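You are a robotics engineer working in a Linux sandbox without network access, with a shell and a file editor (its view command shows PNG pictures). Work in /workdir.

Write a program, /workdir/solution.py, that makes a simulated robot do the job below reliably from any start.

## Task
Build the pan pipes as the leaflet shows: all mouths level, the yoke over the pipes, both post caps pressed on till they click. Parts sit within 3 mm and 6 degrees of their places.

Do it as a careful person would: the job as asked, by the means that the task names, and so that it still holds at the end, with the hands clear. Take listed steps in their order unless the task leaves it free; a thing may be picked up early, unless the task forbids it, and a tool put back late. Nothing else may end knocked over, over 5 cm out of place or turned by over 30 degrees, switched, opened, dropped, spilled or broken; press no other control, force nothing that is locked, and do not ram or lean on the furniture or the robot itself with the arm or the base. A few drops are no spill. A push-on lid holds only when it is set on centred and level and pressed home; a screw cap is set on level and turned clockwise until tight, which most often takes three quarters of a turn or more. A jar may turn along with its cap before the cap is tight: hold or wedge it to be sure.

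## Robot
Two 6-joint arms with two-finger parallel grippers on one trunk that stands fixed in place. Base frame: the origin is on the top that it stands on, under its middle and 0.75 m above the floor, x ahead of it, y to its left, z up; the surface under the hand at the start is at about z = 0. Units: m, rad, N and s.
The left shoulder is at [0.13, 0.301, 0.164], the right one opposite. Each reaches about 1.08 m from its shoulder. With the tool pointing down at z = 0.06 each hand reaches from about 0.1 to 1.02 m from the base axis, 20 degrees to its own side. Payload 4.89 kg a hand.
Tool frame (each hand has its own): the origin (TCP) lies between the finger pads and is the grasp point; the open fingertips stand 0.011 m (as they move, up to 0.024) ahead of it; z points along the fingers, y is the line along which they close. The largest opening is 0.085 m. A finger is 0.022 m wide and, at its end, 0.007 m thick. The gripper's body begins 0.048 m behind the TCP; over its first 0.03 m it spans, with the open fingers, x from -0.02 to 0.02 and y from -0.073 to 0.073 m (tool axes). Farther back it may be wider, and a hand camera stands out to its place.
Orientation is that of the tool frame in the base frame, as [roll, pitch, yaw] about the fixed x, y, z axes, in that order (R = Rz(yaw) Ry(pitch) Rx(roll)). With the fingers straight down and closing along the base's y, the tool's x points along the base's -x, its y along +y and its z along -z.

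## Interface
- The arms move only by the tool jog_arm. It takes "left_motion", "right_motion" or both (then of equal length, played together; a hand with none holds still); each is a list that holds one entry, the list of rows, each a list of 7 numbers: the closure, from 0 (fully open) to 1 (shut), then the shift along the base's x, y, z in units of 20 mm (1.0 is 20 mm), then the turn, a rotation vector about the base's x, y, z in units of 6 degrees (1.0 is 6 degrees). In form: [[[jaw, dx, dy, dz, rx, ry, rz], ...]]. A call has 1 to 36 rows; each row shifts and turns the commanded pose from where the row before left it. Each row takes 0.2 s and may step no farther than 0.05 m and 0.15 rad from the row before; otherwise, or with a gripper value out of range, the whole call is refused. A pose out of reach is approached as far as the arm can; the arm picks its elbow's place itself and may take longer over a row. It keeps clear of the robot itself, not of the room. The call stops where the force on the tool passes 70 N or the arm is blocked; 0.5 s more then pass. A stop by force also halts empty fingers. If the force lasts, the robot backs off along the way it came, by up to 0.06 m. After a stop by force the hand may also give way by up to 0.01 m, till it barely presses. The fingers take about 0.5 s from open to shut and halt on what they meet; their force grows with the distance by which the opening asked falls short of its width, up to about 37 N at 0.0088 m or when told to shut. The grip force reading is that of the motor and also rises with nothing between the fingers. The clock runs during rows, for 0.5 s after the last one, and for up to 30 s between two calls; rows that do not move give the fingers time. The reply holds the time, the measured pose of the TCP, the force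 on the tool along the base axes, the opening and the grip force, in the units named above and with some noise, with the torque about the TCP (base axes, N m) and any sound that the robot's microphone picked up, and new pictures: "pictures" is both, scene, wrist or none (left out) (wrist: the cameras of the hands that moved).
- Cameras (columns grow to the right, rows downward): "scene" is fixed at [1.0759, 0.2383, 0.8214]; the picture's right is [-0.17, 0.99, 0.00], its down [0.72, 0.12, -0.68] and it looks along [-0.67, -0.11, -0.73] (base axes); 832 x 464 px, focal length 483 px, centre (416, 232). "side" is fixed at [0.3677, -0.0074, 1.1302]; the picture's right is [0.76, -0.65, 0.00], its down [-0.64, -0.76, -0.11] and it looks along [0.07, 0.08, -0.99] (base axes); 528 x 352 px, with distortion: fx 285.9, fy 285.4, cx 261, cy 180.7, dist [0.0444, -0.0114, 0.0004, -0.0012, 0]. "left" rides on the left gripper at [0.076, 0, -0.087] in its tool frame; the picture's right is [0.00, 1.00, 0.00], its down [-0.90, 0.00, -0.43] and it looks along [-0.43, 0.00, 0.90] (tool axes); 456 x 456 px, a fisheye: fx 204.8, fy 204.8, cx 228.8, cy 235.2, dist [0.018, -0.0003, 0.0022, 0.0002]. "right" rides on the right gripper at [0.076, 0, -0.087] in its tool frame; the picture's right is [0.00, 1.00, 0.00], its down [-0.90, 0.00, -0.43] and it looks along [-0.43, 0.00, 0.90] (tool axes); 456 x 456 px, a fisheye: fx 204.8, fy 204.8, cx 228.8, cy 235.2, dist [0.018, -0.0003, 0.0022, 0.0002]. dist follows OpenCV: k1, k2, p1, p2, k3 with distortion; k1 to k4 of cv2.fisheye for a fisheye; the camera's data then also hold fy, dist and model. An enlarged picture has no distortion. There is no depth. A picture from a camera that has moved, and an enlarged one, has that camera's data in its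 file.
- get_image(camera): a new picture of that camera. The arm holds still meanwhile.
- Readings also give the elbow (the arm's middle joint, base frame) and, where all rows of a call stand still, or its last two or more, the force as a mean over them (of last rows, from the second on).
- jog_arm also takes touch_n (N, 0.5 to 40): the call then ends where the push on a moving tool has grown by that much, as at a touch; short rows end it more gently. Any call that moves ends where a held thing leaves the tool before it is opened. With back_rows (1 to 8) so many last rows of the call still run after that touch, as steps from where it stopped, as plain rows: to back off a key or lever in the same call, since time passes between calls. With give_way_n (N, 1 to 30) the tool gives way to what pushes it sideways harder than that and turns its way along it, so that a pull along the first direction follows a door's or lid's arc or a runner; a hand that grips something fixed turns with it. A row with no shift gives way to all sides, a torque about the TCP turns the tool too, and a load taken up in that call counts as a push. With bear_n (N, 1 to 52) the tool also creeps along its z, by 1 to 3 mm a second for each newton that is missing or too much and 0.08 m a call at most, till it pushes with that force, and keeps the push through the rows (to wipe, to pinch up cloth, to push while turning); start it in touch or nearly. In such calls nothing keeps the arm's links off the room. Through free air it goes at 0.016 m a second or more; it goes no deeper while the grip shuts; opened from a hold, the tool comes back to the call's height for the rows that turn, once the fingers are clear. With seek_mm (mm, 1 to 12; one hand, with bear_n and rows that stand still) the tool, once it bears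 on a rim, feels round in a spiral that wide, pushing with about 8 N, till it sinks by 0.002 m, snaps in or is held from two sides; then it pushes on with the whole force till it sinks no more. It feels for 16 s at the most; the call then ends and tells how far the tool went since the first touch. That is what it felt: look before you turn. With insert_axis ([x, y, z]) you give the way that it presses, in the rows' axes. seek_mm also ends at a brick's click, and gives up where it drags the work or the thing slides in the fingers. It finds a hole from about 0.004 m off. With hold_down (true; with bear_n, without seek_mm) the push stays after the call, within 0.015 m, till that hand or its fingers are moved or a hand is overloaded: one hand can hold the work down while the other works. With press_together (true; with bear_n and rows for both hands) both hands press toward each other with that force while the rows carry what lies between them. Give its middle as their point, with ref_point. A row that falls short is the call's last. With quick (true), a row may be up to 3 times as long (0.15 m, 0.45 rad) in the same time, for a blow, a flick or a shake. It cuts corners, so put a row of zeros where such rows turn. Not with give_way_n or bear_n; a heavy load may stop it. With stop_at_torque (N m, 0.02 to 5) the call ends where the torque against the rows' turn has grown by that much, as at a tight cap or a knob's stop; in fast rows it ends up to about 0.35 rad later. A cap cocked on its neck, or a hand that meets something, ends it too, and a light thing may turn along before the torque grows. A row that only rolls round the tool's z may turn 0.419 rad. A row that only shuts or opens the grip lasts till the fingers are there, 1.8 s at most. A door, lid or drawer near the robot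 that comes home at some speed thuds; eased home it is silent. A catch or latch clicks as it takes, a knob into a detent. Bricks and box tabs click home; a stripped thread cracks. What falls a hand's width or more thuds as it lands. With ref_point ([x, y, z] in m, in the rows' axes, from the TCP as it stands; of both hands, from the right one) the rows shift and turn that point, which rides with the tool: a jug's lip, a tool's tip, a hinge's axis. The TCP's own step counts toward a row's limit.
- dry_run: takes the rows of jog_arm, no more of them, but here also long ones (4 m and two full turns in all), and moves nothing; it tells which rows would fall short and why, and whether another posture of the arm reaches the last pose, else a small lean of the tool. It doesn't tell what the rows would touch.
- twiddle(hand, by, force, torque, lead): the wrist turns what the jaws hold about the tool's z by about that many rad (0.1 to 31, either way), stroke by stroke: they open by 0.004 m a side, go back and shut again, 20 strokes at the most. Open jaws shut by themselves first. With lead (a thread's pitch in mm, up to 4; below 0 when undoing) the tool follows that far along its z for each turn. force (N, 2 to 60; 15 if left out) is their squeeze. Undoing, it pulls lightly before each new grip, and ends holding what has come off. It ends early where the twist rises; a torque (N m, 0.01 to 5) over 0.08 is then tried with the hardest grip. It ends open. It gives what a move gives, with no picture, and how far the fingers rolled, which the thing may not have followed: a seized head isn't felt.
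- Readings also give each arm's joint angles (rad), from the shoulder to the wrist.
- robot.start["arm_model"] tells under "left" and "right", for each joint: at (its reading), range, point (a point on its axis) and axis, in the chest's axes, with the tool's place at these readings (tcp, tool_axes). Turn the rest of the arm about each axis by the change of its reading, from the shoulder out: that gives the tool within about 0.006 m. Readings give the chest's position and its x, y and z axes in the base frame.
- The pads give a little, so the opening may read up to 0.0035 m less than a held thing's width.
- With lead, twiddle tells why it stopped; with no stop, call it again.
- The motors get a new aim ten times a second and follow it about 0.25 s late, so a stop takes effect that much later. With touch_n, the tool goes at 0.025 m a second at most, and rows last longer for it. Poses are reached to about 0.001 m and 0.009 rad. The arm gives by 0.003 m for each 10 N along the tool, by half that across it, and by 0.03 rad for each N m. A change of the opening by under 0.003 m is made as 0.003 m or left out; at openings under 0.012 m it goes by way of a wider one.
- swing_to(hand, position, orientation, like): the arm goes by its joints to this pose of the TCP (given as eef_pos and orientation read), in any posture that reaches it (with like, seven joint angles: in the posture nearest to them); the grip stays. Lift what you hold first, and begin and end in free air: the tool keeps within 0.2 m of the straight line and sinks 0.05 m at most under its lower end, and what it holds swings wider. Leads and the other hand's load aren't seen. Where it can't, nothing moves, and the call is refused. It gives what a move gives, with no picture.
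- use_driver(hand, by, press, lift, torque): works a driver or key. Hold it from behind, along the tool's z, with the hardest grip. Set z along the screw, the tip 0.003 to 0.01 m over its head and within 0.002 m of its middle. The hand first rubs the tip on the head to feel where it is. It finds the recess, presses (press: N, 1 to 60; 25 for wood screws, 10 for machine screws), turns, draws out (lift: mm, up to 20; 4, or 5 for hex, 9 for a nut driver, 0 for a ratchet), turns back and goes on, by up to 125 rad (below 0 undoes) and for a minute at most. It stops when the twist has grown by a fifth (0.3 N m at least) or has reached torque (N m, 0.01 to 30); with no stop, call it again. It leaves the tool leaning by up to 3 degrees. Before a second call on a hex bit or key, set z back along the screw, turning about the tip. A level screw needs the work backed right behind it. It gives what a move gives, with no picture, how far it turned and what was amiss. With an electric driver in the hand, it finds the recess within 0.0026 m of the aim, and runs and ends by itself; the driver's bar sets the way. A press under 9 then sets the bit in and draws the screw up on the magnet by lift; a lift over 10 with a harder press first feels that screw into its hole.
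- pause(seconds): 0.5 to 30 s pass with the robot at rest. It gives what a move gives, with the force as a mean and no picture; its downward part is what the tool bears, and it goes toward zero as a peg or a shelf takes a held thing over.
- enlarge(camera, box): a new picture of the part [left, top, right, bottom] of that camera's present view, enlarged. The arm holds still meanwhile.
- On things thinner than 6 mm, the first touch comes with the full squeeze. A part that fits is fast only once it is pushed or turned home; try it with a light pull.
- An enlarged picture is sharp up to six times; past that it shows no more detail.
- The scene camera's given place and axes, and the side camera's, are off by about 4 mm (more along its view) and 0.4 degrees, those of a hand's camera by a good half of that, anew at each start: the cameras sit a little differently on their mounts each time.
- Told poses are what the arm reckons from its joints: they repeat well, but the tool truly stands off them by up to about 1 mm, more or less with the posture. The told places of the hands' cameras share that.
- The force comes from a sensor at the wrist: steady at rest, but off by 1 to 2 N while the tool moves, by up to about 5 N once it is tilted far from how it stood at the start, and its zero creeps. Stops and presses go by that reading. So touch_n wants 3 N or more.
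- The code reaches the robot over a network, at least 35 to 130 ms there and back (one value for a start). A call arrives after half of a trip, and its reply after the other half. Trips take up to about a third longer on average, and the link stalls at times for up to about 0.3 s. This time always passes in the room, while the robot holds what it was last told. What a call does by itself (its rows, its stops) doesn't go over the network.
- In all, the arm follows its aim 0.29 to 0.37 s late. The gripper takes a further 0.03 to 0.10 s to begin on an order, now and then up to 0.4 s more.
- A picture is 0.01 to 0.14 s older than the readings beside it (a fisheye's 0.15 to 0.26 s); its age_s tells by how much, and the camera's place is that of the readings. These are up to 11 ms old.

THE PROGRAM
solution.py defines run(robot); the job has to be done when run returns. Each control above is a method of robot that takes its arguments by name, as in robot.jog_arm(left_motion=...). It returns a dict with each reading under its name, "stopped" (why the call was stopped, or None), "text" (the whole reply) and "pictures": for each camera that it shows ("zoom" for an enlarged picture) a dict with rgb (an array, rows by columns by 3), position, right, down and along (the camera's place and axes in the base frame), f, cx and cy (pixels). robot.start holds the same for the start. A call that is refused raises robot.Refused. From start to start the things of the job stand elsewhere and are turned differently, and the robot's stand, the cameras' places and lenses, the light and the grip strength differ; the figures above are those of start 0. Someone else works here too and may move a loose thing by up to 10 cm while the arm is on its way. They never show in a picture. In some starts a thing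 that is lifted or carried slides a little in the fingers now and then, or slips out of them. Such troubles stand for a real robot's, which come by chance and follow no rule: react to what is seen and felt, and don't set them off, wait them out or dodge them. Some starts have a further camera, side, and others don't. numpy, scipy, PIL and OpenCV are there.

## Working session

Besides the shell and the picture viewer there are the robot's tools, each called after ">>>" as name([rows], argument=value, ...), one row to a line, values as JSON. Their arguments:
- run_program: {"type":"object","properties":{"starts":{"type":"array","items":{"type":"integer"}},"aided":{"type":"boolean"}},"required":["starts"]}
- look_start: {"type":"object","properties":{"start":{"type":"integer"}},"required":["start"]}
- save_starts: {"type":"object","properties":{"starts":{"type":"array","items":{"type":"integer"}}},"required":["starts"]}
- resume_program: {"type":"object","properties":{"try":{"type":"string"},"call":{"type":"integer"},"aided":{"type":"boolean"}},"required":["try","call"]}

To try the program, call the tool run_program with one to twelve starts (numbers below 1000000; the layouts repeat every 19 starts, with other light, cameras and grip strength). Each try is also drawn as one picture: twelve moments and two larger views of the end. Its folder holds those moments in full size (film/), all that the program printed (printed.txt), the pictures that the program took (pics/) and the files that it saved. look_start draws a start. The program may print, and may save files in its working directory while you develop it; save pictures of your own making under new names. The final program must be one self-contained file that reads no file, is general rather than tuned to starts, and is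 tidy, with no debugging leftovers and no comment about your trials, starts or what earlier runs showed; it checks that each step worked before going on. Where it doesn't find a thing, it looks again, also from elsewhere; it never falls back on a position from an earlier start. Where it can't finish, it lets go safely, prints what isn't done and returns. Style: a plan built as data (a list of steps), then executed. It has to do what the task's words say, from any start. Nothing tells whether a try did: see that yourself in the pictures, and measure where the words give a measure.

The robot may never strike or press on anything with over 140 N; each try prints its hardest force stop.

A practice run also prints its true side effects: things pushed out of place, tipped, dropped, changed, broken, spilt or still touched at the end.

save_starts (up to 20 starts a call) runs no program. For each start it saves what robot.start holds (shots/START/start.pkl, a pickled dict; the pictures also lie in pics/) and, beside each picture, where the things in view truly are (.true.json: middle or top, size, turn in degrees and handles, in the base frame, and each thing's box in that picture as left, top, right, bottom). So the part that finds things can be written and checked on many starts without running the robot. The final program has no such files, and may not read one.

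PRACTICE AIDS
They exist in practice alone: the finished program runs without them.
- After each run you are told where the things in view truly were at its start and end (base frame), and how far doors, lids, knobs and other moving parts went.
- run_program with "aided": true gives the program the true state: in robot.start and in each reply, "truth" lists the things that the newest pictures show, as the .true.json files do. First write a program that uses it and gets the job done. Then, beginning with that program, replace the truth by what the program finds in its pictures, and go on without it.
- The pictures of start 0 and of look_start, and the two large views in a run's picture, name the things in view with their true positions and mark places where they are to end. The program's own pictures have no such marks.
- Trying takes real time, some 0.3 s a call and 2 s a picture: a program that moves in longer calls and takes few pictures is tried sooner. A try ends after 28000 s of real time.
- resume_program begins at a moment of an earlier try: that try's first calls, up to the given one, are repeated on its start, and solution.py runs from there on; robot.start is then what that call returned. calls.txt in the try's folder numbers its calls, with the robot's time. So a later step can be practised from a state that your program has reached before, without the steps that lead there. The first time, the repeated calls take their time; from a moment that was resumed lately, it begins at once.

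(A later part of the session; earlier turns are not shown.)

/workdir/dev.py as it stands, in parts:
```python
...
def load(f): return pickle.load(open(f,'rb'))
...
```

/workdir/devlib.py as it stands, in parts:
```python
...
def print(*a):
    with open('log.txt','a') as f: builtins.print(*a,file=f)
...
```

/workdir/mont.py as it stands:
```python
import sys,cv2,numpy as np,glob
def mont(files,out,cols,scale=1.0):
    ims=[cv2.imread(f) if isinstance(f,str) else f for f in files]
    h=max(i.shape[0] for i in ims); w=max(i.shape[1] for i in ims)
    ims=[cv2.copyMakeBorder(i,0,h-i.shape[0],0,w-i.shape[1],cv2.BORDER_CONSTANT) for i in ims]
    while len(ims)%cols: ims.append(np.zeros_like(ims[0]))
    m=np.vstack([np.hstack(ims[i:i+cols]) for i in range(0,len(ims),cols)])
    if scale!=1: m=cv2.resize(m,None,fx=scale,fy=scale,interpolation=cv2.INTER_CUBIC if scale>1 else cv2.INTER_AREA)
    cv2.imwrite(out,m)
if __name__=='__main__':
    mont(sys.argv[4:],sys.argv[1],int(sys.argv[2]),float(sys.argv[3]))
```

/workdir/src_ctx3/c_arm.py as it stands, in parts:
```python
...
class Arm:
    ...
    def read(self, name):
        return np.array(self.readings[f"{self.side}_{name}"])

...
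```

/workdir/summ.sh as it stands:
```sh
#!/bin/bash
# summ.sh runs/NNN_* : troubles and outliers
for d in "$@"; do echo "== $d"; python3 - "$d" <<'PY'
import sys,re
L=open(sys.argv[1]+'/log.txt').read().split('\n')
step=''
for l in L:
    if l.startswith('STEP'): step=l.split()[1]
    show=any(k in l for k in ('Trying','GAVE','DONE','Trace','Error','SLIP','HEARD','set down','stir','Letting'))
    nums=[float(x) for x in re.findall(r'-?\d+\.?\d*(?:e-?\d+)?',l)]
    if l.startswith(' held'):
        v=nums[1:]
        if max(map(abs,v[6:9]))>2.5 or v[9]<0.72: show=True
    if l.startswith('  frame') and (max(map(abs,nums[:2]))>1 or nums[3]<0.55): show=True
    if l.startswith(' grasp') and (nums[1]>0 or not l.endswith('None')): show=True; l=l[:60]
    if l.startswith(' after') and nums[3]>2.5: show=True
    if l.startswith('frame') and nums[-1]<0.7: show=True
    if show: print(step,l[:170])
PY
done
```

>>> run_program(starts=[50,24,25,26,27,28,30,34])

```text
start 50: the program ran to its end; ended at 603 s after 373 calls; force stops 0; side effects: none; picture: runs/024_start50/film.png
truly, at the start (base frame, m): do pipe middle [0.405, 0.52, 0.096], turned -90.0 degrees; re pipe middle [0.305, 0.1, 0.087], turned -90.0 degrees; mi pipe middle [0.305, 0.59, 0.079], turned -90.0 degrees; fa pipe middle [0.405, 0.03, 0.075], turned -90.0 degrees; sol pipe middle [0.305, 0.52, 0.069], turned -90.0 degrees; la pipe middle [0.305, -0.04, 0.063], turned -90.0 degrees; si pipe middle [0.305, 0.66, 0.057], turned -90.0 degrees; high do pipe middle [0.405, 0.1, 0.055], turned -90.0 degrees; high re pipe middle [0.405, 0.59, 0.051], turned -90.0 degrees; pipe yoke middle [0.215, 0.31, 0.025], turned -90.0 degrees; post cap middle [0.147, 0.316, 0.008], turned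 -9.0 degrees; post cap middle [0.379, 0.149, 0.017], turned -76.0 degrees; bar lamp arm middle [0.475, 1.096, 0.322], turned to -0.0 degrees (shut 0.0, open 50.0); headphones middle [0.122, 0.945, 0.02], turned 100.0 degrees; label printer battery cover middle [0.351, -0.155, 0.032], turned to 0.0 degrees (shut 0.0, open 115.0); label printer letter q key middle [0.285, -0.132, 0.026], slid to -0.0 (shut 0.0, open 0.003)
truly, at the end (base frame, m): do pipe middle [0.361, 0.392, 0.11], turned -90.0 degrees; re pipe middle [0.361, 0.371, 0.119], turned -90.0 degrees; mi pipe middle [0.361, 0.351, 0.127], turned -90.0 degrees; fa pipe middle [0.361, 0.33, 0.131], turned -90.0 degrees; sol pipe middle [0.361, 0.31, 0.137], turned -99.0 degrees; la pipe middle [0.36, 0.29, 0.143], turned -71.0 degrees; si pipe middle [0.361, 0.269, 0.148], turned -90.0 degrees; high do pipe middle [0.361, 0.248, 0.151], turned -90.0 degrees; high re pipe middle [0.361, 0.228, 0.155], turned -90.0 degrees; pipe yoke middle [0.361, 0.31, 0.159], turned 90.0 degrees; post cap middle [0.36, 0.416, 0.171], turned -13.0 degrees; post cap middle [0.361, 0.204, 0.171], turned -76.0 degrees; pan pipe frame middle [0.361, 0.31, 0.09], turned -90.0 degrees; rubber stamp middle [0.23, -0.85, 0.034], turned -90.0 degrees; pan pipe work board middle [0.325, 0.31, 0.016], turned -90.0 degrees; battery charger middle [0.578, 0.22, 0.014], turned -90.0 degrees
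truly, parts that move: bar lamp arm turns from 0 (shut) to 50 (open) degrees: -0 at the start, -0 to -0 on the way, -0 at the end; label printer battery cover turns from 0 (shut) to 115 (open) degrees: 0 at the start, 0 to 0 on the way, 0 at the end; label printer letter q key slides from 0 (shut) to 3 (open) mm: -0 at the start, -0 to -0 on the way, -0 at the end; electric pencil sharpener start key slides from 0 (shut) to 3 (open) mm: -0 at the start, -0 to -0 on the way, -0 at the end; electric pencil sharpener shavings drawer slides from 0 (shut) to 70 (open) mm: 0 at the start, 0 to 0 on the way, 0 at the end; label printer letter w key slides from 0 (shut) to 3 (open) mm: -0 at the start, -0 to -0 on the way, -0 at the end; label printer letter a key slides from 0 (shut) to 3 (open) mm: -0 at the start, -0 to -0 on the way, -0 at the end; label printer letter z key slides from 0 (shut) to 3 (open) mm: -0 at the start, -0 to -0 on the way, -0 at the end

start 24: the program ran to its end; ended at 502 s after 324 calls; force stops 0; side effects: none; picture: runs/024_start24/film.png
truly, at the start (base frame, m): do pipe middle [0.405, 0.37, 0.096], turned -90.0 degrees; re pipe middle [0.305, -0.05, 0.087], turned -90.0 degrees; mi pipe middle [0.305, 0.44, 0.079], turned -90.0 degrees; fa pipe middle [0.405, -0.12, 0.075], turned -90.0 degrees; sol pipe middle [0.305, 0.37, 0.069], turned -90.0 degrees; la pipe middle [0.305, -0.19, 0.063], turned -90.0 degrees; si pipe middle [0.305, 0.51, 0.057], turned -90.0 degrees; high do pipe middle [0.405, -0.05, 0.055], turned -90.0 degrees; high re pipe middle [0.405, 0.44, 0.051], turned -90.0 degrees; pipe yoke middle [0.215, 0.16, 0.025], turned -90.0 degrees; post cap middle [0.172, 0.272, 0.017], turned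 147.0 degrees; post cap middle [0.236, -0.1, 0.017], turned -54.0 degrees; electric pencil sharpener start key middle [0.555, 0.312, 0.112], slid to -0.0 (shut 0.0, open 0.003); pan pipe frame middle [0.36, 0.16, 0.09], turned -90.0 degrees; pan pipe work board middle [0.325, 0.16, 0.016], turned -90.0 degrees; electric pencil sharpener middle [0.59, 0.3, 0.055], turned -90.0 degrees
truly, at the end (base frame, m): do pipe middle [0.36, 0.242, 0.11], turned -90.0 degrees; re pipe middle [0.36, 0.221, 0.119], turned -90.0 degrees; mi pipe middle [0.36, 0.201, 0.127], turned -90.0 degrees; fa pipe middle [0.36, 0.18, 0.131], turned -90.0 degrees; sol pipe middle [0.36, 0.16, 0.137], turned -90.0 degrees; la pipe middle [0.36, 0.14, 0.143], turned -90.0 degrees; si pipe middle [0.361, 0.119, 0.148], turned -90.0 degrees; high do pipe middle [0.361, 0.098, 0.151], turned -90.0 degrees; high re pipe middle [0.361, 0.078, 0.155], turned -90.0 degrees; pipe yoke middle [0.361, 0.16, 0.159], turned -90.0 degrees; post cap middle [0.36, 0.054, 0.171], turned 147.0 degrees; post cap middle [0.36, 0.266, 0.171], turned -55.0 degrees; pan pipe frame middle [0.36, 0.16, 0.09], turned -90.0 degrees; rubber stamp middle [0.23, -1.0, 0.034], turned -90.0 degrees; pan pipe work board middle [0.325, 0.16, 0.016], turned -90.0 degrees; record card middle [0.23, -0.867, 0.001], turned -86.0 degrees
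truly, parts that move: electric pencil sharpener start key slides from 0 (shut) to 3 (open) mm: -0 at the start, -0 to -0 on the way, -0 at the end; electric pencil sharpener shavings drawer slides from 0 (shut) to 70 (open) mm: 0 at the start, 0 to 0 on the way, 0 at the end; label printer battery cover turns from 0 (shut) to 115 (open) degrees: 0 at the start, 0 to 0 on the way, 0 at the end; label printer letter q key slides from 0 (shut) to 3 (open) mm: -0 at the start, -0 to -0 on the way, -0 at the end; label printer letter w key slides from 0 (shut) to 3 (open) mm: -0 at the start, -0 to -0 on the way, -0 at the end; label printer letter a key slides from 0 (shut) to 3 (open) mm: -0 at the start, -0 to -0 on the way, -0 at the end; card terminal six key slides from 0 (shut) to 3 (open) mm: -0 at the start, -0 to -0 on the way, -0 at the end; label printer letter z key slides from 0 (shut) to 3 (open) mm: -0 at the start, -0 to -0 on the way, -0 at the end

start 25: the program ran to its end; ended at 522 s after 336 calls; force stops 0; side effects: none; picture: runs/024_start25/film.png
truly, at the start (base frame, m): do pipe middle [0.405, 0.37, 0.096], turned -90.0 degrees; re pipe middle [0.305, -0.05, 0.087], turned -90.0 degrees; mi pipe middle [0.305, 0.44, 0.079], turned -90.0 degrees; fa pipe middle [0.405, -0.12, 0.075], turned -90.0 degrees; sol pipe middle [0.305, 0.37, 0.069], turned -90.0 degrees; la pipe middle [0.305, -0.19, 0.063], turned -90.0 degrees; si pipe middle [0.305, 0.51, 0.057], turned -90.0 degrees; high do pipe middle [0.405, -0.05, 0.055], turned -90.0 degrees; high re pipe middle [0.405, 0.44, 0.051], turned -90.0 degrees; pipe yoke middle [0.215, 0.16, 0.025], turned -90.0 degrees; post cap middle [0.197, 0.329, 0.017],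 turned 7.0 degrees; post cap middle [0.157, 0.232, 0.017], turned 149.0 degrees; bar lamp arm middle [0.475, 0.946, 0.322], turned to -0.0 degrees (shut 0.0, open 50.0); battery charger plug middle [0.745, 0.0, 0.075], turned -90.0 degrees; battery charger middle [0.578, 0.07, 0.014], turned -90.0 degrees; battery charger cord middle [0.695, 0.034, 0.011]
truly, at the end (base frame, m): do pipe middle [0.36, 0.242, 0.11], turned -90.0 degrees; re pipe middle [0.36, 0.221, 0.119], turned -90.0 degrees; mi pipe middle [0.36, 0.201, 0.127], turned -90.0 degrees; fa pipe middle [0.36, 0.18, 0.131], turned -90.0 degrees; sol pipe middle [0.36, 0.16, 0.137], turned -75.0 degrees; la pipe middle [0.36, 0.14, 0.143], turned -90.0 degrees; si pipe middle [0.36, 0.118, 0.148], turned -72.0 degrees; high do pipe middle [0.36, 0.098, 0.151], turned -90.0 degrees; high re pipe middle [0.36, 0.077, 0.155], turned -72.0 degrees; pipe yoke middle [0.36, 0.16, 0.159], turned -90.0 degrees; post cap middle [0.36, 0.266, 0.171], turned 8.0 degrees; post cap middle [0.36, 0.054, 0.171], turned 158.0 degrees; pan pipe frame middle [0.36, 0.16, 0.09], turned -90.0 degrees; rubber stamp middle [0.23, -1.0, 0.034], turned -90.0 degrees; pan pipe work board middle [0.325, 0.16, 0.016], turned -90.0 degrees; record card middle [0.23, -0.867, 0.001], turned -86.0 degrees
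truly, parts that move: bar lamp arm turns from 0 (shut) to 50 (open) degrees: -0 at the start, -0 to -0 on the way, -0 at the end; electric pencil sharpener start key slides from 0 (shut) to 3 (open) mm: -0 at the start, -0 to -0 on the way, -0 at the end; electric pencil sharpener shavings drawer slides from 0 (shut) to 70 (open) mm: 0 at the start, 0 to 0 on the way, 0 at the end; label printer battery cover turns from 0 (shut) to 115 (open) degrees: 0 at the start, 0 to 0 on the way, 0 at the end; label printer letter q key slides from 0 (shut) to 3 (open) mm: -0 at the start, -0 to -0 on the way, -0 at the end; label printer letter w key slides from 0 (shut) to 3 (open) mm: -0 at the start, -0 to -0 on the way, -0 at the end; label printer letter a key slides from 0 (shut) to 3 (open) mm: -0 at the start, -0 to -0 on the way, -0 at the end; card terminal six key slides from 0 (shut) to 3 (open) mm: -0 at the start, -0 to -0 on the way, -0 at the end

start 26: the program ran to its end; ended at 529 s after 321 calls; force stops 0; side effects: none; picture: runs/024_start26/film.png
truly, at the start (base frame, m): do pipe middle [0.405, 0.52, 0.096], turned -90.0 degrees; re pipe middle [0.305, 0.1, 0.087], turned -90.0 degrees; mi pipe middle [0.305, 0.59, 0.079], turned -90.0 degrees; fa pipe middle [0.405, 0.03, 0.075], turned -90.0 degrees; sol pipe middle [0.305, 0.52, 0.069], turned -90.0 degrees; la pipe middle [0.305, -0.04, 0.063], turned -90.0 degrees; si pipe middle [0.305, 0.66, 0.057], turned -90.0 degrees; high do pipe middle [0.405, 0.1, 0.055], turned -90.0 degrees; high re pipe middle [0.405, 0.59, 0.051], turned -90.0 degrees; pipe yoke middle [0.215, 0.31, 0.025], turned -90.0 degrees; post cap middle [0.397, 0.688, 0.017], turned -120.0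 degrees; post cap middle [0.289, 0.205, 0.017], turned 69.0 degrees; wireless charging pad middle [0.58, -0.02, 0.006], turned -90.0 degrees; bar lamp arm middle [0.475, 1.096, 0.322], turned to -0.0 degrees (shut 0.0, open 50.0); battery charger middle [0.578, 0.22, 0.014], turned -90.0 degrees; label printer battery cover middle [0.351, -0.155, 0.032], turned to 0.0 degrees (shut 0.0, open 115.0)
truly, at the end (base frame, m): do pipe middle [0.36, 0.392, 0.11], turned -90.0 degrees; re pipe middle [0.361, 0.371, 0.119], turned -90.0 degrees; mi pipe middle [0.361, 0.351, 0.127], turned -90.0 degrees; fa pipe middle [0.36, 0.33, 0.131], turned -90.0 degrees; sol pipe middle [0.36, 0.31, 0.137], turned -90.0 degrees; la pipe middle [0.36, 0.289, 0.143], turned -90.0 degrees; si pipe middle [0.36, 0.269, 0.148], turned -90.0 degrees; high do pipe middle [0.36, 0.248, 0.151], turned -90.0 degrees; high re pipe middle [0.36, 0.228, 0.155], turned -90.0 degrees; pipe yoke middle [0.361, 0.309, 0.159], turned -90.0 degrees; post cap middle [0.36, 0.416, 0.171], turned -119.0 degrees; post cap middle [0.36, 0.204, 0.171], turned 69.0 degrees; pan pipe frame middle [0.36, 0.31, 0.09], turned -90.0 degrees; rubber stamp middle [0.23, -0.85, 0.034], turned -90.0 degrees; pan pipe work board middle [0.325, 0.31, 0.016], turned -90.0 degrees; battery charger middle [0.578, 0.22, 0.014], turned -90.0 degrees
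truly, parts that move: bar lamp arm turns from 0 (shut) to 50 (open) degrees: -0 at the start, -0 to -0 on the way, -0 at the end; label printer battery cover turns from 0 (shut) to 115 (open) degrees: 0 at the start, 0 to 0 on the way, 0 at the end; bar lamp switch turns from 0 (shut) to 24 (open) degrees: -0 at the start, -0 to -0 on the way, -0 at the end; electric pencil sharpener start key slides from 0 (shut) to 3 (open) mm: -0 at the start, -0 to -0 on the way, -0 at the end; electric pencil sharpener shavings drawer slides from 0 (shut) to 70 (open) mm: 0 at the start, 0 to 0 on the way, 0 at the end; label printer letter q key slides from 0 (shut) to 3 (open) mm: -0 at the start, -0 to -0 on the way, -0 at the end; label printer letter w key slides from 0 (shut) to 3 (open) mm: -0 at the start, -0 to -0 on the way, -0 at the end; label printer letter a key slides from 0 (shut) to 3 (open) mm: -0 at the start, -0 to -0 on the way, -0 at the end

start 27: the program ran to its end; ended at 513 s after 307 calls; force stops 0; side effects: none; picture: runs/024_start27/film.png
truly, at the start (base frame, m): do pipe middle [0.405, 0.37, 0.096], turned -90.0 degrees; re pipe middle [0.305, -0.05, 0.087], turned -90.0 degrees; mi pipe middle [0.305, 0.44, 0.079], turned -90.0 degrees; fa pipe middle [0.405, -0.12, 0.075], turned -90.0 degrees; sol pipe middle [0.305, 0.37, 0.069], turned -90.0 degrees; la pipe middle [0.305, -0.19, 0.063], turned -90.0 degrees; si pipe middle [0.305, 0.51, 0.057], turned -90.0 degrees; high do pipe middle [0.405, -0.05, 0.055], turned -90.0 degrees; high re pipe middle [0.405, 0.44, 0.051], turned -90.0 degrees; pipe yoke middle [0.215, 0.16, 0.025], turned -90.0 degrees; post cap middle [0.47, 0.278, 0.017], turned 109.0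 degrees; post cap middle [0.262, -0.005, 0.017], turned -126.0 degrees; bar lamp arm middle [0.475, 0.946, 0.322], turned to -0.0 degrees (shut 0.0, open 50.0); pan pipe frame middle [0.36, 0.16, 0.09], turned -90.0 degrees; bar lamp middle [0.475, 0.845, 0.142], turned 0.0 degrees; headphones middle [0.122, 0.795, 0.02], turned 100.0 degrees
truly, at the end (base frame, m): do pipe middle [0.36, 0.242, 0.11], turned -90.0 degrees; re pipe middle [0.36, 0.222, 0.119], turned -90.0 degrees; mi pipe middle [0.36, 0.201, 0.127], turned -90.0 degrees; fa pipe middle [0.36, 0.18, 0.131], turned -90.0 degrees; sol pipe middle [0.36, 0.16, 0.137], turned -90.0 degrees; la pipe middle [0.36, 0.139, 0.143], turned -106.0 degrees; si pipe middle [0.36, 0.119, 0.148], turned -90.0 degrees; high do pipe middle [0.361, 0.099, 0.151], turned -90.0 degrees; high re pipe middle [0.36, 0.078, 0.155], turned -110.0 degrees; pipe yoke middle [0.361, 0.16, 0.159], turned -90.0 degrees; post cap middle [0.36, 0.266, 0.171], turned -21.0 degrees; post cap middle [0.36, 0.054, 0.171], turned -125.0 degrees; pan pipe frame middle [0.36, 0.16, 0.09], turned -90.0 degrees; rubber stamp middle [0.23, -1.0, 0.034], turned -90.0 degrees; pan pipe work board middle [0.325, 0.16, 0.016], turned -90.0 degrees; record card middle [0.23, -0.867, 0.001], turned -86.0 degrees
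truly, parts that move: bar lamp arm turns from 0 (shut) to 50 (open) degrees: -0 at the start, -0 to -0 on the way, -0 at the end; card terminal six key slides from 0 (shut) to 3 (open) mm: -0 at the start, -0 to -0 on the way, -0 at the end; electric pencil sharpener start key slides from 0 (shut) to 3 (open) mm: -0 at the start, -0 to -0 on the way, -0 at the end; electric pencil sharpener shavings drawer slides from 0 (shut) to 70 (open) mm: 0 at the start, 0 to 0 on the way, 0 at the end; label printer battery cover turns from 0 (shut) to 115 (open) degrees: 0 at the start, 0 to 0 on the way, 0 at the end; label printer letter q key slides from 0 (shut) to 3 (open) mm: -0 at the start, -0 to -0 on the way, -0 at the end; label printer letter w key slides from 0 (shut) to 3 (open) mm: -0 at the start, -0 to -0 on the way, -0 at the end; label printer letter a key slides from 0 (shut) to 3 (open) mm: -0 at the start, -0 to -0 on the way, -0 at the end

start 28: the program ran to its end; ended at 285 s after 172 calls; force stops 0; side effects: none; picture: runs/024_start28/film.png
truly, at the start (base frame, m): do pipe middle [0.405, 0.52, 0.096], turned -90.0 degrees; re pipe middle [0.305, 0.1, 0.087], turned -90.0 degrees; mi pipe middle [0.305, 0.59, 0.079], turned -90.0 degrees; fa pipe middle [0.405, 0.03, 0.075], turned -90.0 degrees; sol pipe middle [0.305, 0.52, 0.069], turned -90.0 degrees; la pipe middle [0.305, -0.04, 0.063], turned -90.0 degrees; si pipe middle [0.305, 0.66, 0.057], turned -90.0 degrees; high do pipe middle [0.405, 0.1, 0.055], turned -90.0 degrees; high re pipe middle [0.405, 0.59, 0.051], turned -90.0 degrees; pipe yoke middle [0.215, 0.31, 0.025], turned -90.0 degrees; post cap middle [0.471, 0.341, 0.017], turned 36.0 degrees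; post cap middle [0.491, 0.246, 0.017], turned -164.0 degrees; headphones middle [0.122, 0.945, 0.02], turned 100.0 degrees; bar lamp arm middle [0.475, 1.096, 0.322], turned to -0.0 degrees (shut 0.0, open 50.0); bar lamp middle [0.475, 0.995, 0.142], turned 0.0 degrees; bar lamp switch middle [0.44, 0.995, 0.023], turned to -0.0 degrees (shut 0.0, open 24.0)
truly, at the end (base frame, m): do pipe middle [0.36, 0.392, 0.11], turned -92.0 degrees; re pipe middle [0.36, 0.372, 0.119], turned -90.0 degrees; mi pipe middle [0.457, 0.337, 0.017], turned 16.0 degrees; fa pipe middle [0.405, 0.03, 0.075], turned -90.0 degrees; sol pipe middle [0.305, 0.52, 0.069], turned -90.0 degrees; la pipe middle [0.305, -0.04, 0.063], turned -90.0 degrees; si pipe middle [0.305, 0.66, 0.057], turned -90.0 degrees; high do pipe middle [0.405, 0.1, 0.055], turned -90.0 degrees; high re pipe middle [0.405, 0.59, 0.051], turned -90.0 degrees; pipe yoke middle [0.215, 0.31, 0.025], turned -90.0 degrees; post cap middle [0.471, 0.341, 0.017], turned 36.0 degrees; post cap middle [0.491, 0.246, 0.017], turned -164.0 degrees; pan pipe frame middle [0.36, 0.31, 0.09], turned -90.0 degrees; electric pencil sharpener start key middle [0.555, 0.462, 0.112], slid to -0.0 (shut 0.0, open 0.003); rubber stamp middle [0.23, -0.85, 0.034], turned -90.0 degrees; pan pipe work board middle [0.325, 0.31, 0.016], turned -90.0 degrees
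truly, parts that move: bar lamp arm turns from 0 (shut) to 50 (open) degrees: -0 at the start, -0 to -0 on the way, -0 at the end; bar lamp switch turns from 0 (shut) to 24 (open) degrees: -0 at the start, -0 to -0 on the way, -0 at the end; electric pencil sharpener start key slides from 0 (shut) to 3 (open) mm: -0 at the start, -0 to -0 on the way, -0 at the end; electric pencil sharpener shavings drawer slides from 0 (shut) to 70 (open) mm: 0 at the start, 0 to 0 on the way, 0 at the end; label printer battery cover turns from 0 (shut) to 115 (open) degrees: 0 at the start, 0 to 0 on the way, 0 at the end; label printer letter q key slides from 0 (shut) to 3 (open) mm: -0 at the start, -0 to -0 on the way, -0 at the end; label printer letter w key slides from 0 (shut) to 3 (open) mm: -0 at the start, -0 to -0 on the way, -0 at the end; label printer letter a key slides from 0 (shut) to 3 (open) mm: -0 at the start, -0 to -0 on the way, -0 at the end

start 30: the program ran to its end; ended at 504 s after 302 calls; force stops 0; side effects: none; picture: runs/024_start30/film.png
truly, at the start (base frame, m): do pipe middle [0.405, 0.32, 0.096], turned -90.0 degrees; re pipe middle [0.305, -0.1, 0.087], turned -90.0 degrees; mi pipe middle [0.305, 0.39, 0.079], turned -90.0 degrees; fa pipe middle [0.405, -0.17, 0.075], turned -90.0 degrees; sol pipe middle [0.305, 0.32, 0.069], turned -90.0 degrees; la pipe middle [0.305, -0.24, 0.063], turned -90.0 degrees; si pipe middle [0.305, 0.46, 0.057], turned -90.0 degrees; high do pipe middle [0.405, -0.1, 0.055], turned -90.0 degrees; high re pipe middle [0.405, 0.39, 0.051], turned -90.0 degrees; pipe yoke middle [0.215, 0.11, 0.025], turned -90.0 degrees; post cap middle [0.439, 0.34, 0.017], turned -115.0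 degrees; post cap middle [0.168, 0.099, 0.017], turned 178.0 degrees; battery charger middle [0.578, 0.02, 0.014], turned -90.0 degrees; battery charger plug middle [0.745, -0.05, 0.075], turned -90.0 degrees; battery charger cord middle [0.695, -0.016, 0.011]; electric pencil sharpener start key middle [0.555, 0.262, 0.112], slid to -0.0 (shut 0.0, open 0.003)
truly, at the end (base frame, m): do pipe middle [0.361, 0.192, 0.11], turned -78.0 degrees; re pipe middle [0.36, 0.171, 0.119], turned -90.0 degrees; mi pipe middle [0.361, 0.151, 0.127], turned -81.0 degrees; fa pipe middle [0.36, 0.13, 0.131], turned -90.0 degrees; sol pipe middle [0.361, 0.11, 0.137], turned -90.0 degrees; la pipe middle [0.361, 0.089, 0.143], turned -108.0 degrees; si pipe middle [0.361, 0.069, 0.148], turned -78.0 degrees; high do pipe middle [0.36, 0.048, 0.151], turned -74.0 degrees; high re pipe middle [0.36, 0.027, 0.155], turned -90.0 degrees; pipe yoke middle [0.36, 0.11, 0.159], turned -90.0 degrees; post cap middle [0.36, 0.216, 0.171], turned -60.0 degrees; post cap middle [0.36, 0.004, 0.171], turned 178.0 degrees; pan pipe frame middle [0.36, 0.11, 0.09], turned -90.0 degrees; record card middle [0.23, -0.917, 0.001], turned -86.0 degrees; card terminal six key middle [0.259, -0.784, 0.028], slid to -0.0 (shut 0.0, open 0.003); card terminal three key middle [0.28, -0.784, 0.028], slid to -0.0 (shut 0.0, open 0.003)
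truly, parts that move: electric pencil sharpener start key slides from 0 (shut) to 3 (open) mm: -0 at the start, -0 to -0 on the way, -0 at the end; electric pencil sharpener shavings drawer slides from 0 (shut) to 70 (open) mm: 0 at the start, 0 to 0 on the way, 0 at the end; label printer battery cover turns from 0 (shut) to 115 (open) degrees: 0 at the start, 0 to 0 on the way, 0 at the end; label printer letter q key slides from 0 (shut) to 3 (open) mm: -0 at the start, -0 to -0 on the way, -0 at the end; label printer letter w key slides from 0 (shut) to 3 (open) mm: -0 at the start, -0 to -0 on the way, -0 at the end; label printer letter a key slides from 0 (shut) to 3 (open) mm: -0 at the start, -0 to -0 on the way, -0 at the end; card terminal six key slides from 0 (shut) to 3 (open) mm: -0 at the start, -0 to -0 on the way, -0 at the end; card terminal three key slides from 0 (shut) to 3 (open) mm: -0 at the start, -0 to -0 on the way, -0 at the end

start 34: the program ran to its end; ended at 508 s after 329 calls; force stops 0; side effects: none; picture: runs/024_start34/film.png
truly, at the start (base frame, m): do pipe middle [0.405, 0.52, 0.096], turned -90.0 degrees; re pipe middle [0.305, 0.1, 0.087], turned -90.0 degrees; mi pipe middle [0.305, 0.59, 0.079], turned -90.0 degrees; fa pipe middle [0.405, 0.03, 0.075], turned -90.0 degrees; sol pipe middle [0.305, 0.52, 0.069], turned -90.0 degrees; la pipe middle [0.305, -0.04, 0.063], turned -90.0 degrees; si pipe middle [0.305, 0.66, 0.057], turned -90.0 degrees; high do pipe middle [0.405, 0.1, 0.055], turned -90.0 degrees; high re pipe middle [0.405, 0.59, 0.051], turned -90.0 degrees; pipe yoke middle [0.215, 0.31, 0.025], turned -90.0 degrees; post cap middle [0.46, 0.366, 0.017], turned 125.0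 degrees; post cap middle [0.425, -0.027, 0.017], turned -144.0 degrees; headphones middle [0.122, 0.945, 0.02], turned 100.0 degrees; bar lamp arm middle [0.475, 1.096, 0.322], turned to -0.0 degrees (shut 0.0, open 50.0); label printer battery cover middle [0.351, -0.155, 0.032], turned to 0.0 degrees (shut 0.0, open 115.0); bar lamp middle [0.475, 0.995, 0.142], turned 0.0 degrees
truly, at the end (base frame, m): do pipe middle [0.36, 0.392, 0.11], turned -83.0 degrees; re pipe middle [0.36, 0.371, 0.119], turned -90.0 degrees; mi pipe middle [0.36, 0.351, 0.127], turned -90.0 degrees; fa pipe middle [0.361, 0.33, 0.131], turned -90.0 degrees; sol pipe middle [0.361, 0.31, 0.137], turned -90.0 degrees; la pipe middle [0.361, 0.289, 0.143], turned -90.0 degrees; si pipe middle [0.361, 0.269, 0.148], turned -90.0 degrees; high do pipe middle [0.361, 0.248, 0.151], turned -90.0 degrees; high re pipe middle [0.361, 0.228, 0.155], turned -109.0 degrees; pipe yoke middle [0.361, 0.31, 0.159], turned -90.0 degrees; post cap middle [0.36, 0.416, 0.171], turned 125.0 degrees; post cap middle [0.361, 0.204, 0.171], turned -152.0 degrees; pan pipe frame middle [0.36, 0.31, 0.09], turned -90.0 degrees; rubber stamp middle [0.23, -0.85, 0.034], turned -90.0 degrees; pan pipe work board middle [0.325, 0.31, 0.016], turned -90.0 degrees; battery charger middle [0.578, 0.22, 0.014], turned -90.0 degrees
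truly, parts that move: bar lamp arm turns from 0 (shut) to 50 (open) degrees: -0 at the start, -0 to -0 on the way, -0 at the end; label printer battery cover turns from 0 (shut) to 115 (open) degrees: 0 at the start, 0 to 0 on the way, 0 at the end; bar lamp switch turns from 0 (shut) to 24 (open) degrees: -0 at the start, -0 to -0 on the way, -0 at the end; electric pencil sharpener start key slides from 0 (shut) to 3 (open) mm: -0 at the start, -0 to -0 on the way, -0 at the end; electric pencil sharpener shavings drawer slides from 0 (shut) to 70 (open) mm: 0 at the start, 0 to 0 on the way, 0 at the end; label printer letter q key slides from 0 (shut) to 3 (open) mm: -0 at the start, -0 to -0 on the way, -0 at the end; label printer letter w key slides from 0 (shut) to 3 (open) mm: -0 at the start, -0 to -0 on the way, -0 at the end; label printer letter a key slides from 0 (shut) to 3 (open) mm: -0 at the start, -0 to -0 on the way, -0 at the end
```

```bash
cd /workdir
sed -i "s/if l.startswith(' grasp') and (nums\[1\]>0 or not l.endswith('None'))/if l.startswith(' grasp') and nums[1]>0/; s/'HEARD',/'thud',/" summ.sh; ./summ.sh runs/024_* | cut -c1-130; sed -n '/STEP 4/,$p' runs/024_start28/log.txt | cut -c1-200 | head -30
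```

```text
== runs/024_start24
12  stir [360.2 265.3 178.6] None [ 2.2 -2.6  1.7]
14  grasp post cap 142 15 0.81 9.0
14  set down [205.6 168.7  24. ] 0.0563
14  stir [360.5  54.  178.8] None [-2.3 -1.8  2.1]
16 DONE 502.4
== runs/024_start25
12  grasp post cap 105 22 0.92 9.0
12  set down [245.1 190.2  24. ] 0.05699999999999998
12  stir [360.2 265.9 180. ] None [1.9 2.1 1.1]
14  grasp post cap 165 15 0.81 9.0
14  set down [185.1 150.2  24. ] 0.056700000000000014
14  stir [359.9  53.2 181.5] None [0.5 2.4 1.4]
16 DONE 521.9
== runs/024_start26
11  grasp yoke 90 22 0.92 9.0
12  stir [360.3 415.3 182. ] None [0.5 0.2 1.1]
14  grasp post cap 22 30 1.12 9.0
14  set down [245.7 140.3  24. ] 0.05639999999999998
14  stir [360.7 203.9 180. ] None [ 0.1 -0.2  0.5]
16 DONE 528.6
== runs/024_start27
12  stir [360.5 266.7 183.4] None [ 1.5 -3.5 -0.9]
12  stir [360.6 266.7 178.8] None [ 0.6 -3.2  0.9]
14  stir [359.5  54.6 179.4] None [1.7 0.3 0.1]
16 DONE 513.3
== runs/024_start28
3 Trying to set in the re pipe: the re pipe is not to be seen.
4    HEARD thud 198.8 [358.9 350.6 338.2]
4    SLIP 198.8 [358.9 350.6 338.2] stopped in row 16 (left hand): the held thing left the tool; the commanded pose is now the mea
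4 Trying to set in the mi pipe: the part slipped out of the fingers.
4 Trying to set in the mi pipe: the mi pipe is not to be seen.
4 Trying to set in the mi pipe: the mi pipe is not to be seen.
4 GAVE UP
== runs/024_start30
14  stir [359.9   4.  181.8] None [0.1 1.9 0.3]
16 DONE 504.1
== runs/024_start34
11  grasp yoke 90 22 0.92 9.0
12  grasp post cap 120 15 0.8 9.0
12  set down [463.7 480.6  24. ] 0.0571
12  stir [359.6 416.2 178.3] None [ 2.5 -2.   0.8]
14  stir [360.4 204.5 178.7] None [-1.1  2.3  0.5]
16 DONE 508.0
== runs/024_start50
11  grasp yoke 90 22 0.92 9.0
11  stir [359.8 309.5 165.2] None [-0.5  0.5  3. ]
11  stir [359.8 309.2 165.2] None [-1.3  0.8  3.2]
11  stir [360.4 309.8 165.1] None [-1.3 -1.   3.3]
11 Trying to lay the yoke over the pipes: the yoke did not go over the pipes.
11  held 22 [-0.   0.  -4.3] [ 0.3 48.  -4.5] [-0.4  0.  -4.3] 0.78 0.0319 0 0.05
12  grasp post cap 128 30 1.06 7.5
12  grasp post cap 90 30 1.13 0.0
12  set down [185.3 139.6  24. ] 0.0568
14  grasp post cap 172 22 1.0 9.0
14  set down [465.3 140.   24. ] 0.05619999999999996
14  stir [360.5 204.4 178.3] None [-0.4  0.7  2.4]
16 DONE 603.2
STEP 4 set in the mi pipe 185.3
 grasp mi pipe 270 0 0.03 9.0
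  spot [-0.3 -0.4  0. ] -0.7 0.53 1.0
  spot [-0.1 -0.3  0. ] -0.5 0.37 1.0
 width 0.0155 36.0 [0.1 0.1 0.4]
   HEARD thud 198.8 [358.9 350.6 338.2]
   SLIP 198.8 [358.9 350.6 338.2] stopped in row 16 (left hand): the held thing left the tool; the commanded pose is now the measured one
Trying to set in the mi pipe: the part slipped out of the fingers.
find frame [359.3 309.5   0. ] -89.98147148130948 0.13652319
frame [359.4 310.    0. ] -89.97985594533426 0.89
mouths [[304.9 404.2 405.  305.5 305.7 405.1 403.5 313.5 327.6]
 [659.5 588.8 100.2 518.8 -39.2  30.2 531.5 638.8 588.8]
 [102.   89.1  96.7 124.6 113.3 138.   85.6 165.2 107.8]
 [ 55.   54.8  47.6  46.4  43.   36.1  27.   25.9  24.4]]
find yoke [215.5 309.7  28.7] -90.00408358439675 0.047583456598984816 0.08708345 0.5997552019583844
caps [(0.22, array([492.3, 247.5,  24. ])), (0.21, array([470.3, 341.5,  24. ])), (0.15, array([410.4, -14.5,  24. ])), (0.14, array([472.3, 277.5,  24. ])), (0.14, array([440.2, 399.5,  24. ])), (0.1
Trying to set in the mi pipe: the mi pipe is not to be seen.
find frame [359.3 309.5   0. ] -89.98147148130948 0.13632429
frame [359.4 310.    0. ] -90.04508206266492 0.89
mouths [[404.2 304.9 304.2 404.4 305.7 404.3 314.9 403.6 385.5]
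 [589.5 519.5 659.5  29.5 -39.8 100.2 577.5 568.9 529.5]
 [ 87.7 124.4 102.  137.1 113.3  96.  186.  127.6 106.4]
 [ 54.7  53.5  48.3  40.2  39.4  39.2  27.6  26.9  26.2]]
find yoke [215.2 310.   28.4] -89.97597946114678 0.05679251088293903 0.0840644 0.6619718309859155
caps [(0.23, array([492.3, 247.5,  24. ])), (0.21, array([470.3, 341.5,  24. ])), (0.14, array([408.3,  67.5,  24. ])), (0.14, array([440.2, 399.5,  24. ])), (0.14, array([472.3, 277.5,  24. ])), (0.1
Trying to set in the mi pipe: the mi pipe is not to be seen.
GAVE UP
```

```bash
cd /workdir && python3 - <<'EOF'
import re,glob,numpy as np
for d in sorted(glob.glob('runs/0[12]*')):
    try: L=open(d+'/log.txt').read().split('\n')
    except: continue
    H=[[float(x) for x in re.findall(r'-?\d+\.?\d*',l)] for l in L if l.startswith(' held')]
    if len(H)<5: continue
    print(d[5:],' '.join('%.0f'%h[3] if abs(h[3])>1.4 else '.' for h in H), '| swing', ' '.join('%d:%.0f'%(h[0],np.hypot(h[4],h[5])) for h in H if np.hypot(h[4],h[5])>12))
EOF
cat > /tmp/x.py <<'EOF'
exec(open('/workdir/dev.py').read())
V=load('/workdir/runs/024_start28/survey3.pkl'); W=load('/workdir/runs/024_start28/survey4.pkl')
mont([p['rgb'][:,:,::-1] for p in V[2:5]+W[2:5]],'/workdir/v/a.png',3,1.3)
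EOF
python3 /tmp/x.py
```

```text
013_start12 -2 . . . . . | swing 2:13 6:14
014_start12 . . . . . . . . . . . . . . . . . . . . . . | swing 11:13 12:14 19:12 20:12 21:35 22:26
015_start0 -2 2 . . . 2 . . . . . . . . . . . . . . . . | swing 
015_start12 . . . . . . . . . . . . . . . . . . -2 -3 | swing 
017_start20 . . . . . . . . . . . . . . . . . . . . | swing 
017_start21 . . . . . . . . . . . . . . . . . . -2 . . . | swing 
017_start22 . . . . . . . . . . . . . . . . . . . . . . | swing 
017_start23 . . . . . . . . . . . . . . . . . . -7 . . . | swing 
022_start29 . . . . . . . . . . . . . . . . . . . . . -4 -4 | swing 
022_start31 . . . . . . . . . . . . . . . . . . . . . . . | swing 
022_start32 . . . . . . . . . . . . . . . . . . . . . . . | swing 
022_start33 . . . . . . . . . . . . . . . . . . . . . . | swing 
022_start37 . . . . . . . . . . . . . . . . . . . -3 . -4 -4 | swing 
022_start39 . . . . . . . 2 . . . . . . . . . . . . . . . | swing 
024_start24 -2 2 . . . . . . . . . . . . . . . . . . . . | swing 
024_start25 . . . . . . . . . . . . . . . . . . . . . . | swing 
024_start26 . . . . . . . . . . . . . . . . . . . . -2 . | swing 
024_start27 . . . . . . . . . . . . . . . . 2 . . . . . | swing 
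024_start30 . . . . . . . . . . . . . . . . . . . . . . | swing 
024_start34 . . . . . . . . . . . . . . . . . . . . . . | swing 
024_start50 . . . . . . . . . . . . . . . . . . . . . -4 . . | swing 20:54 22:48
```

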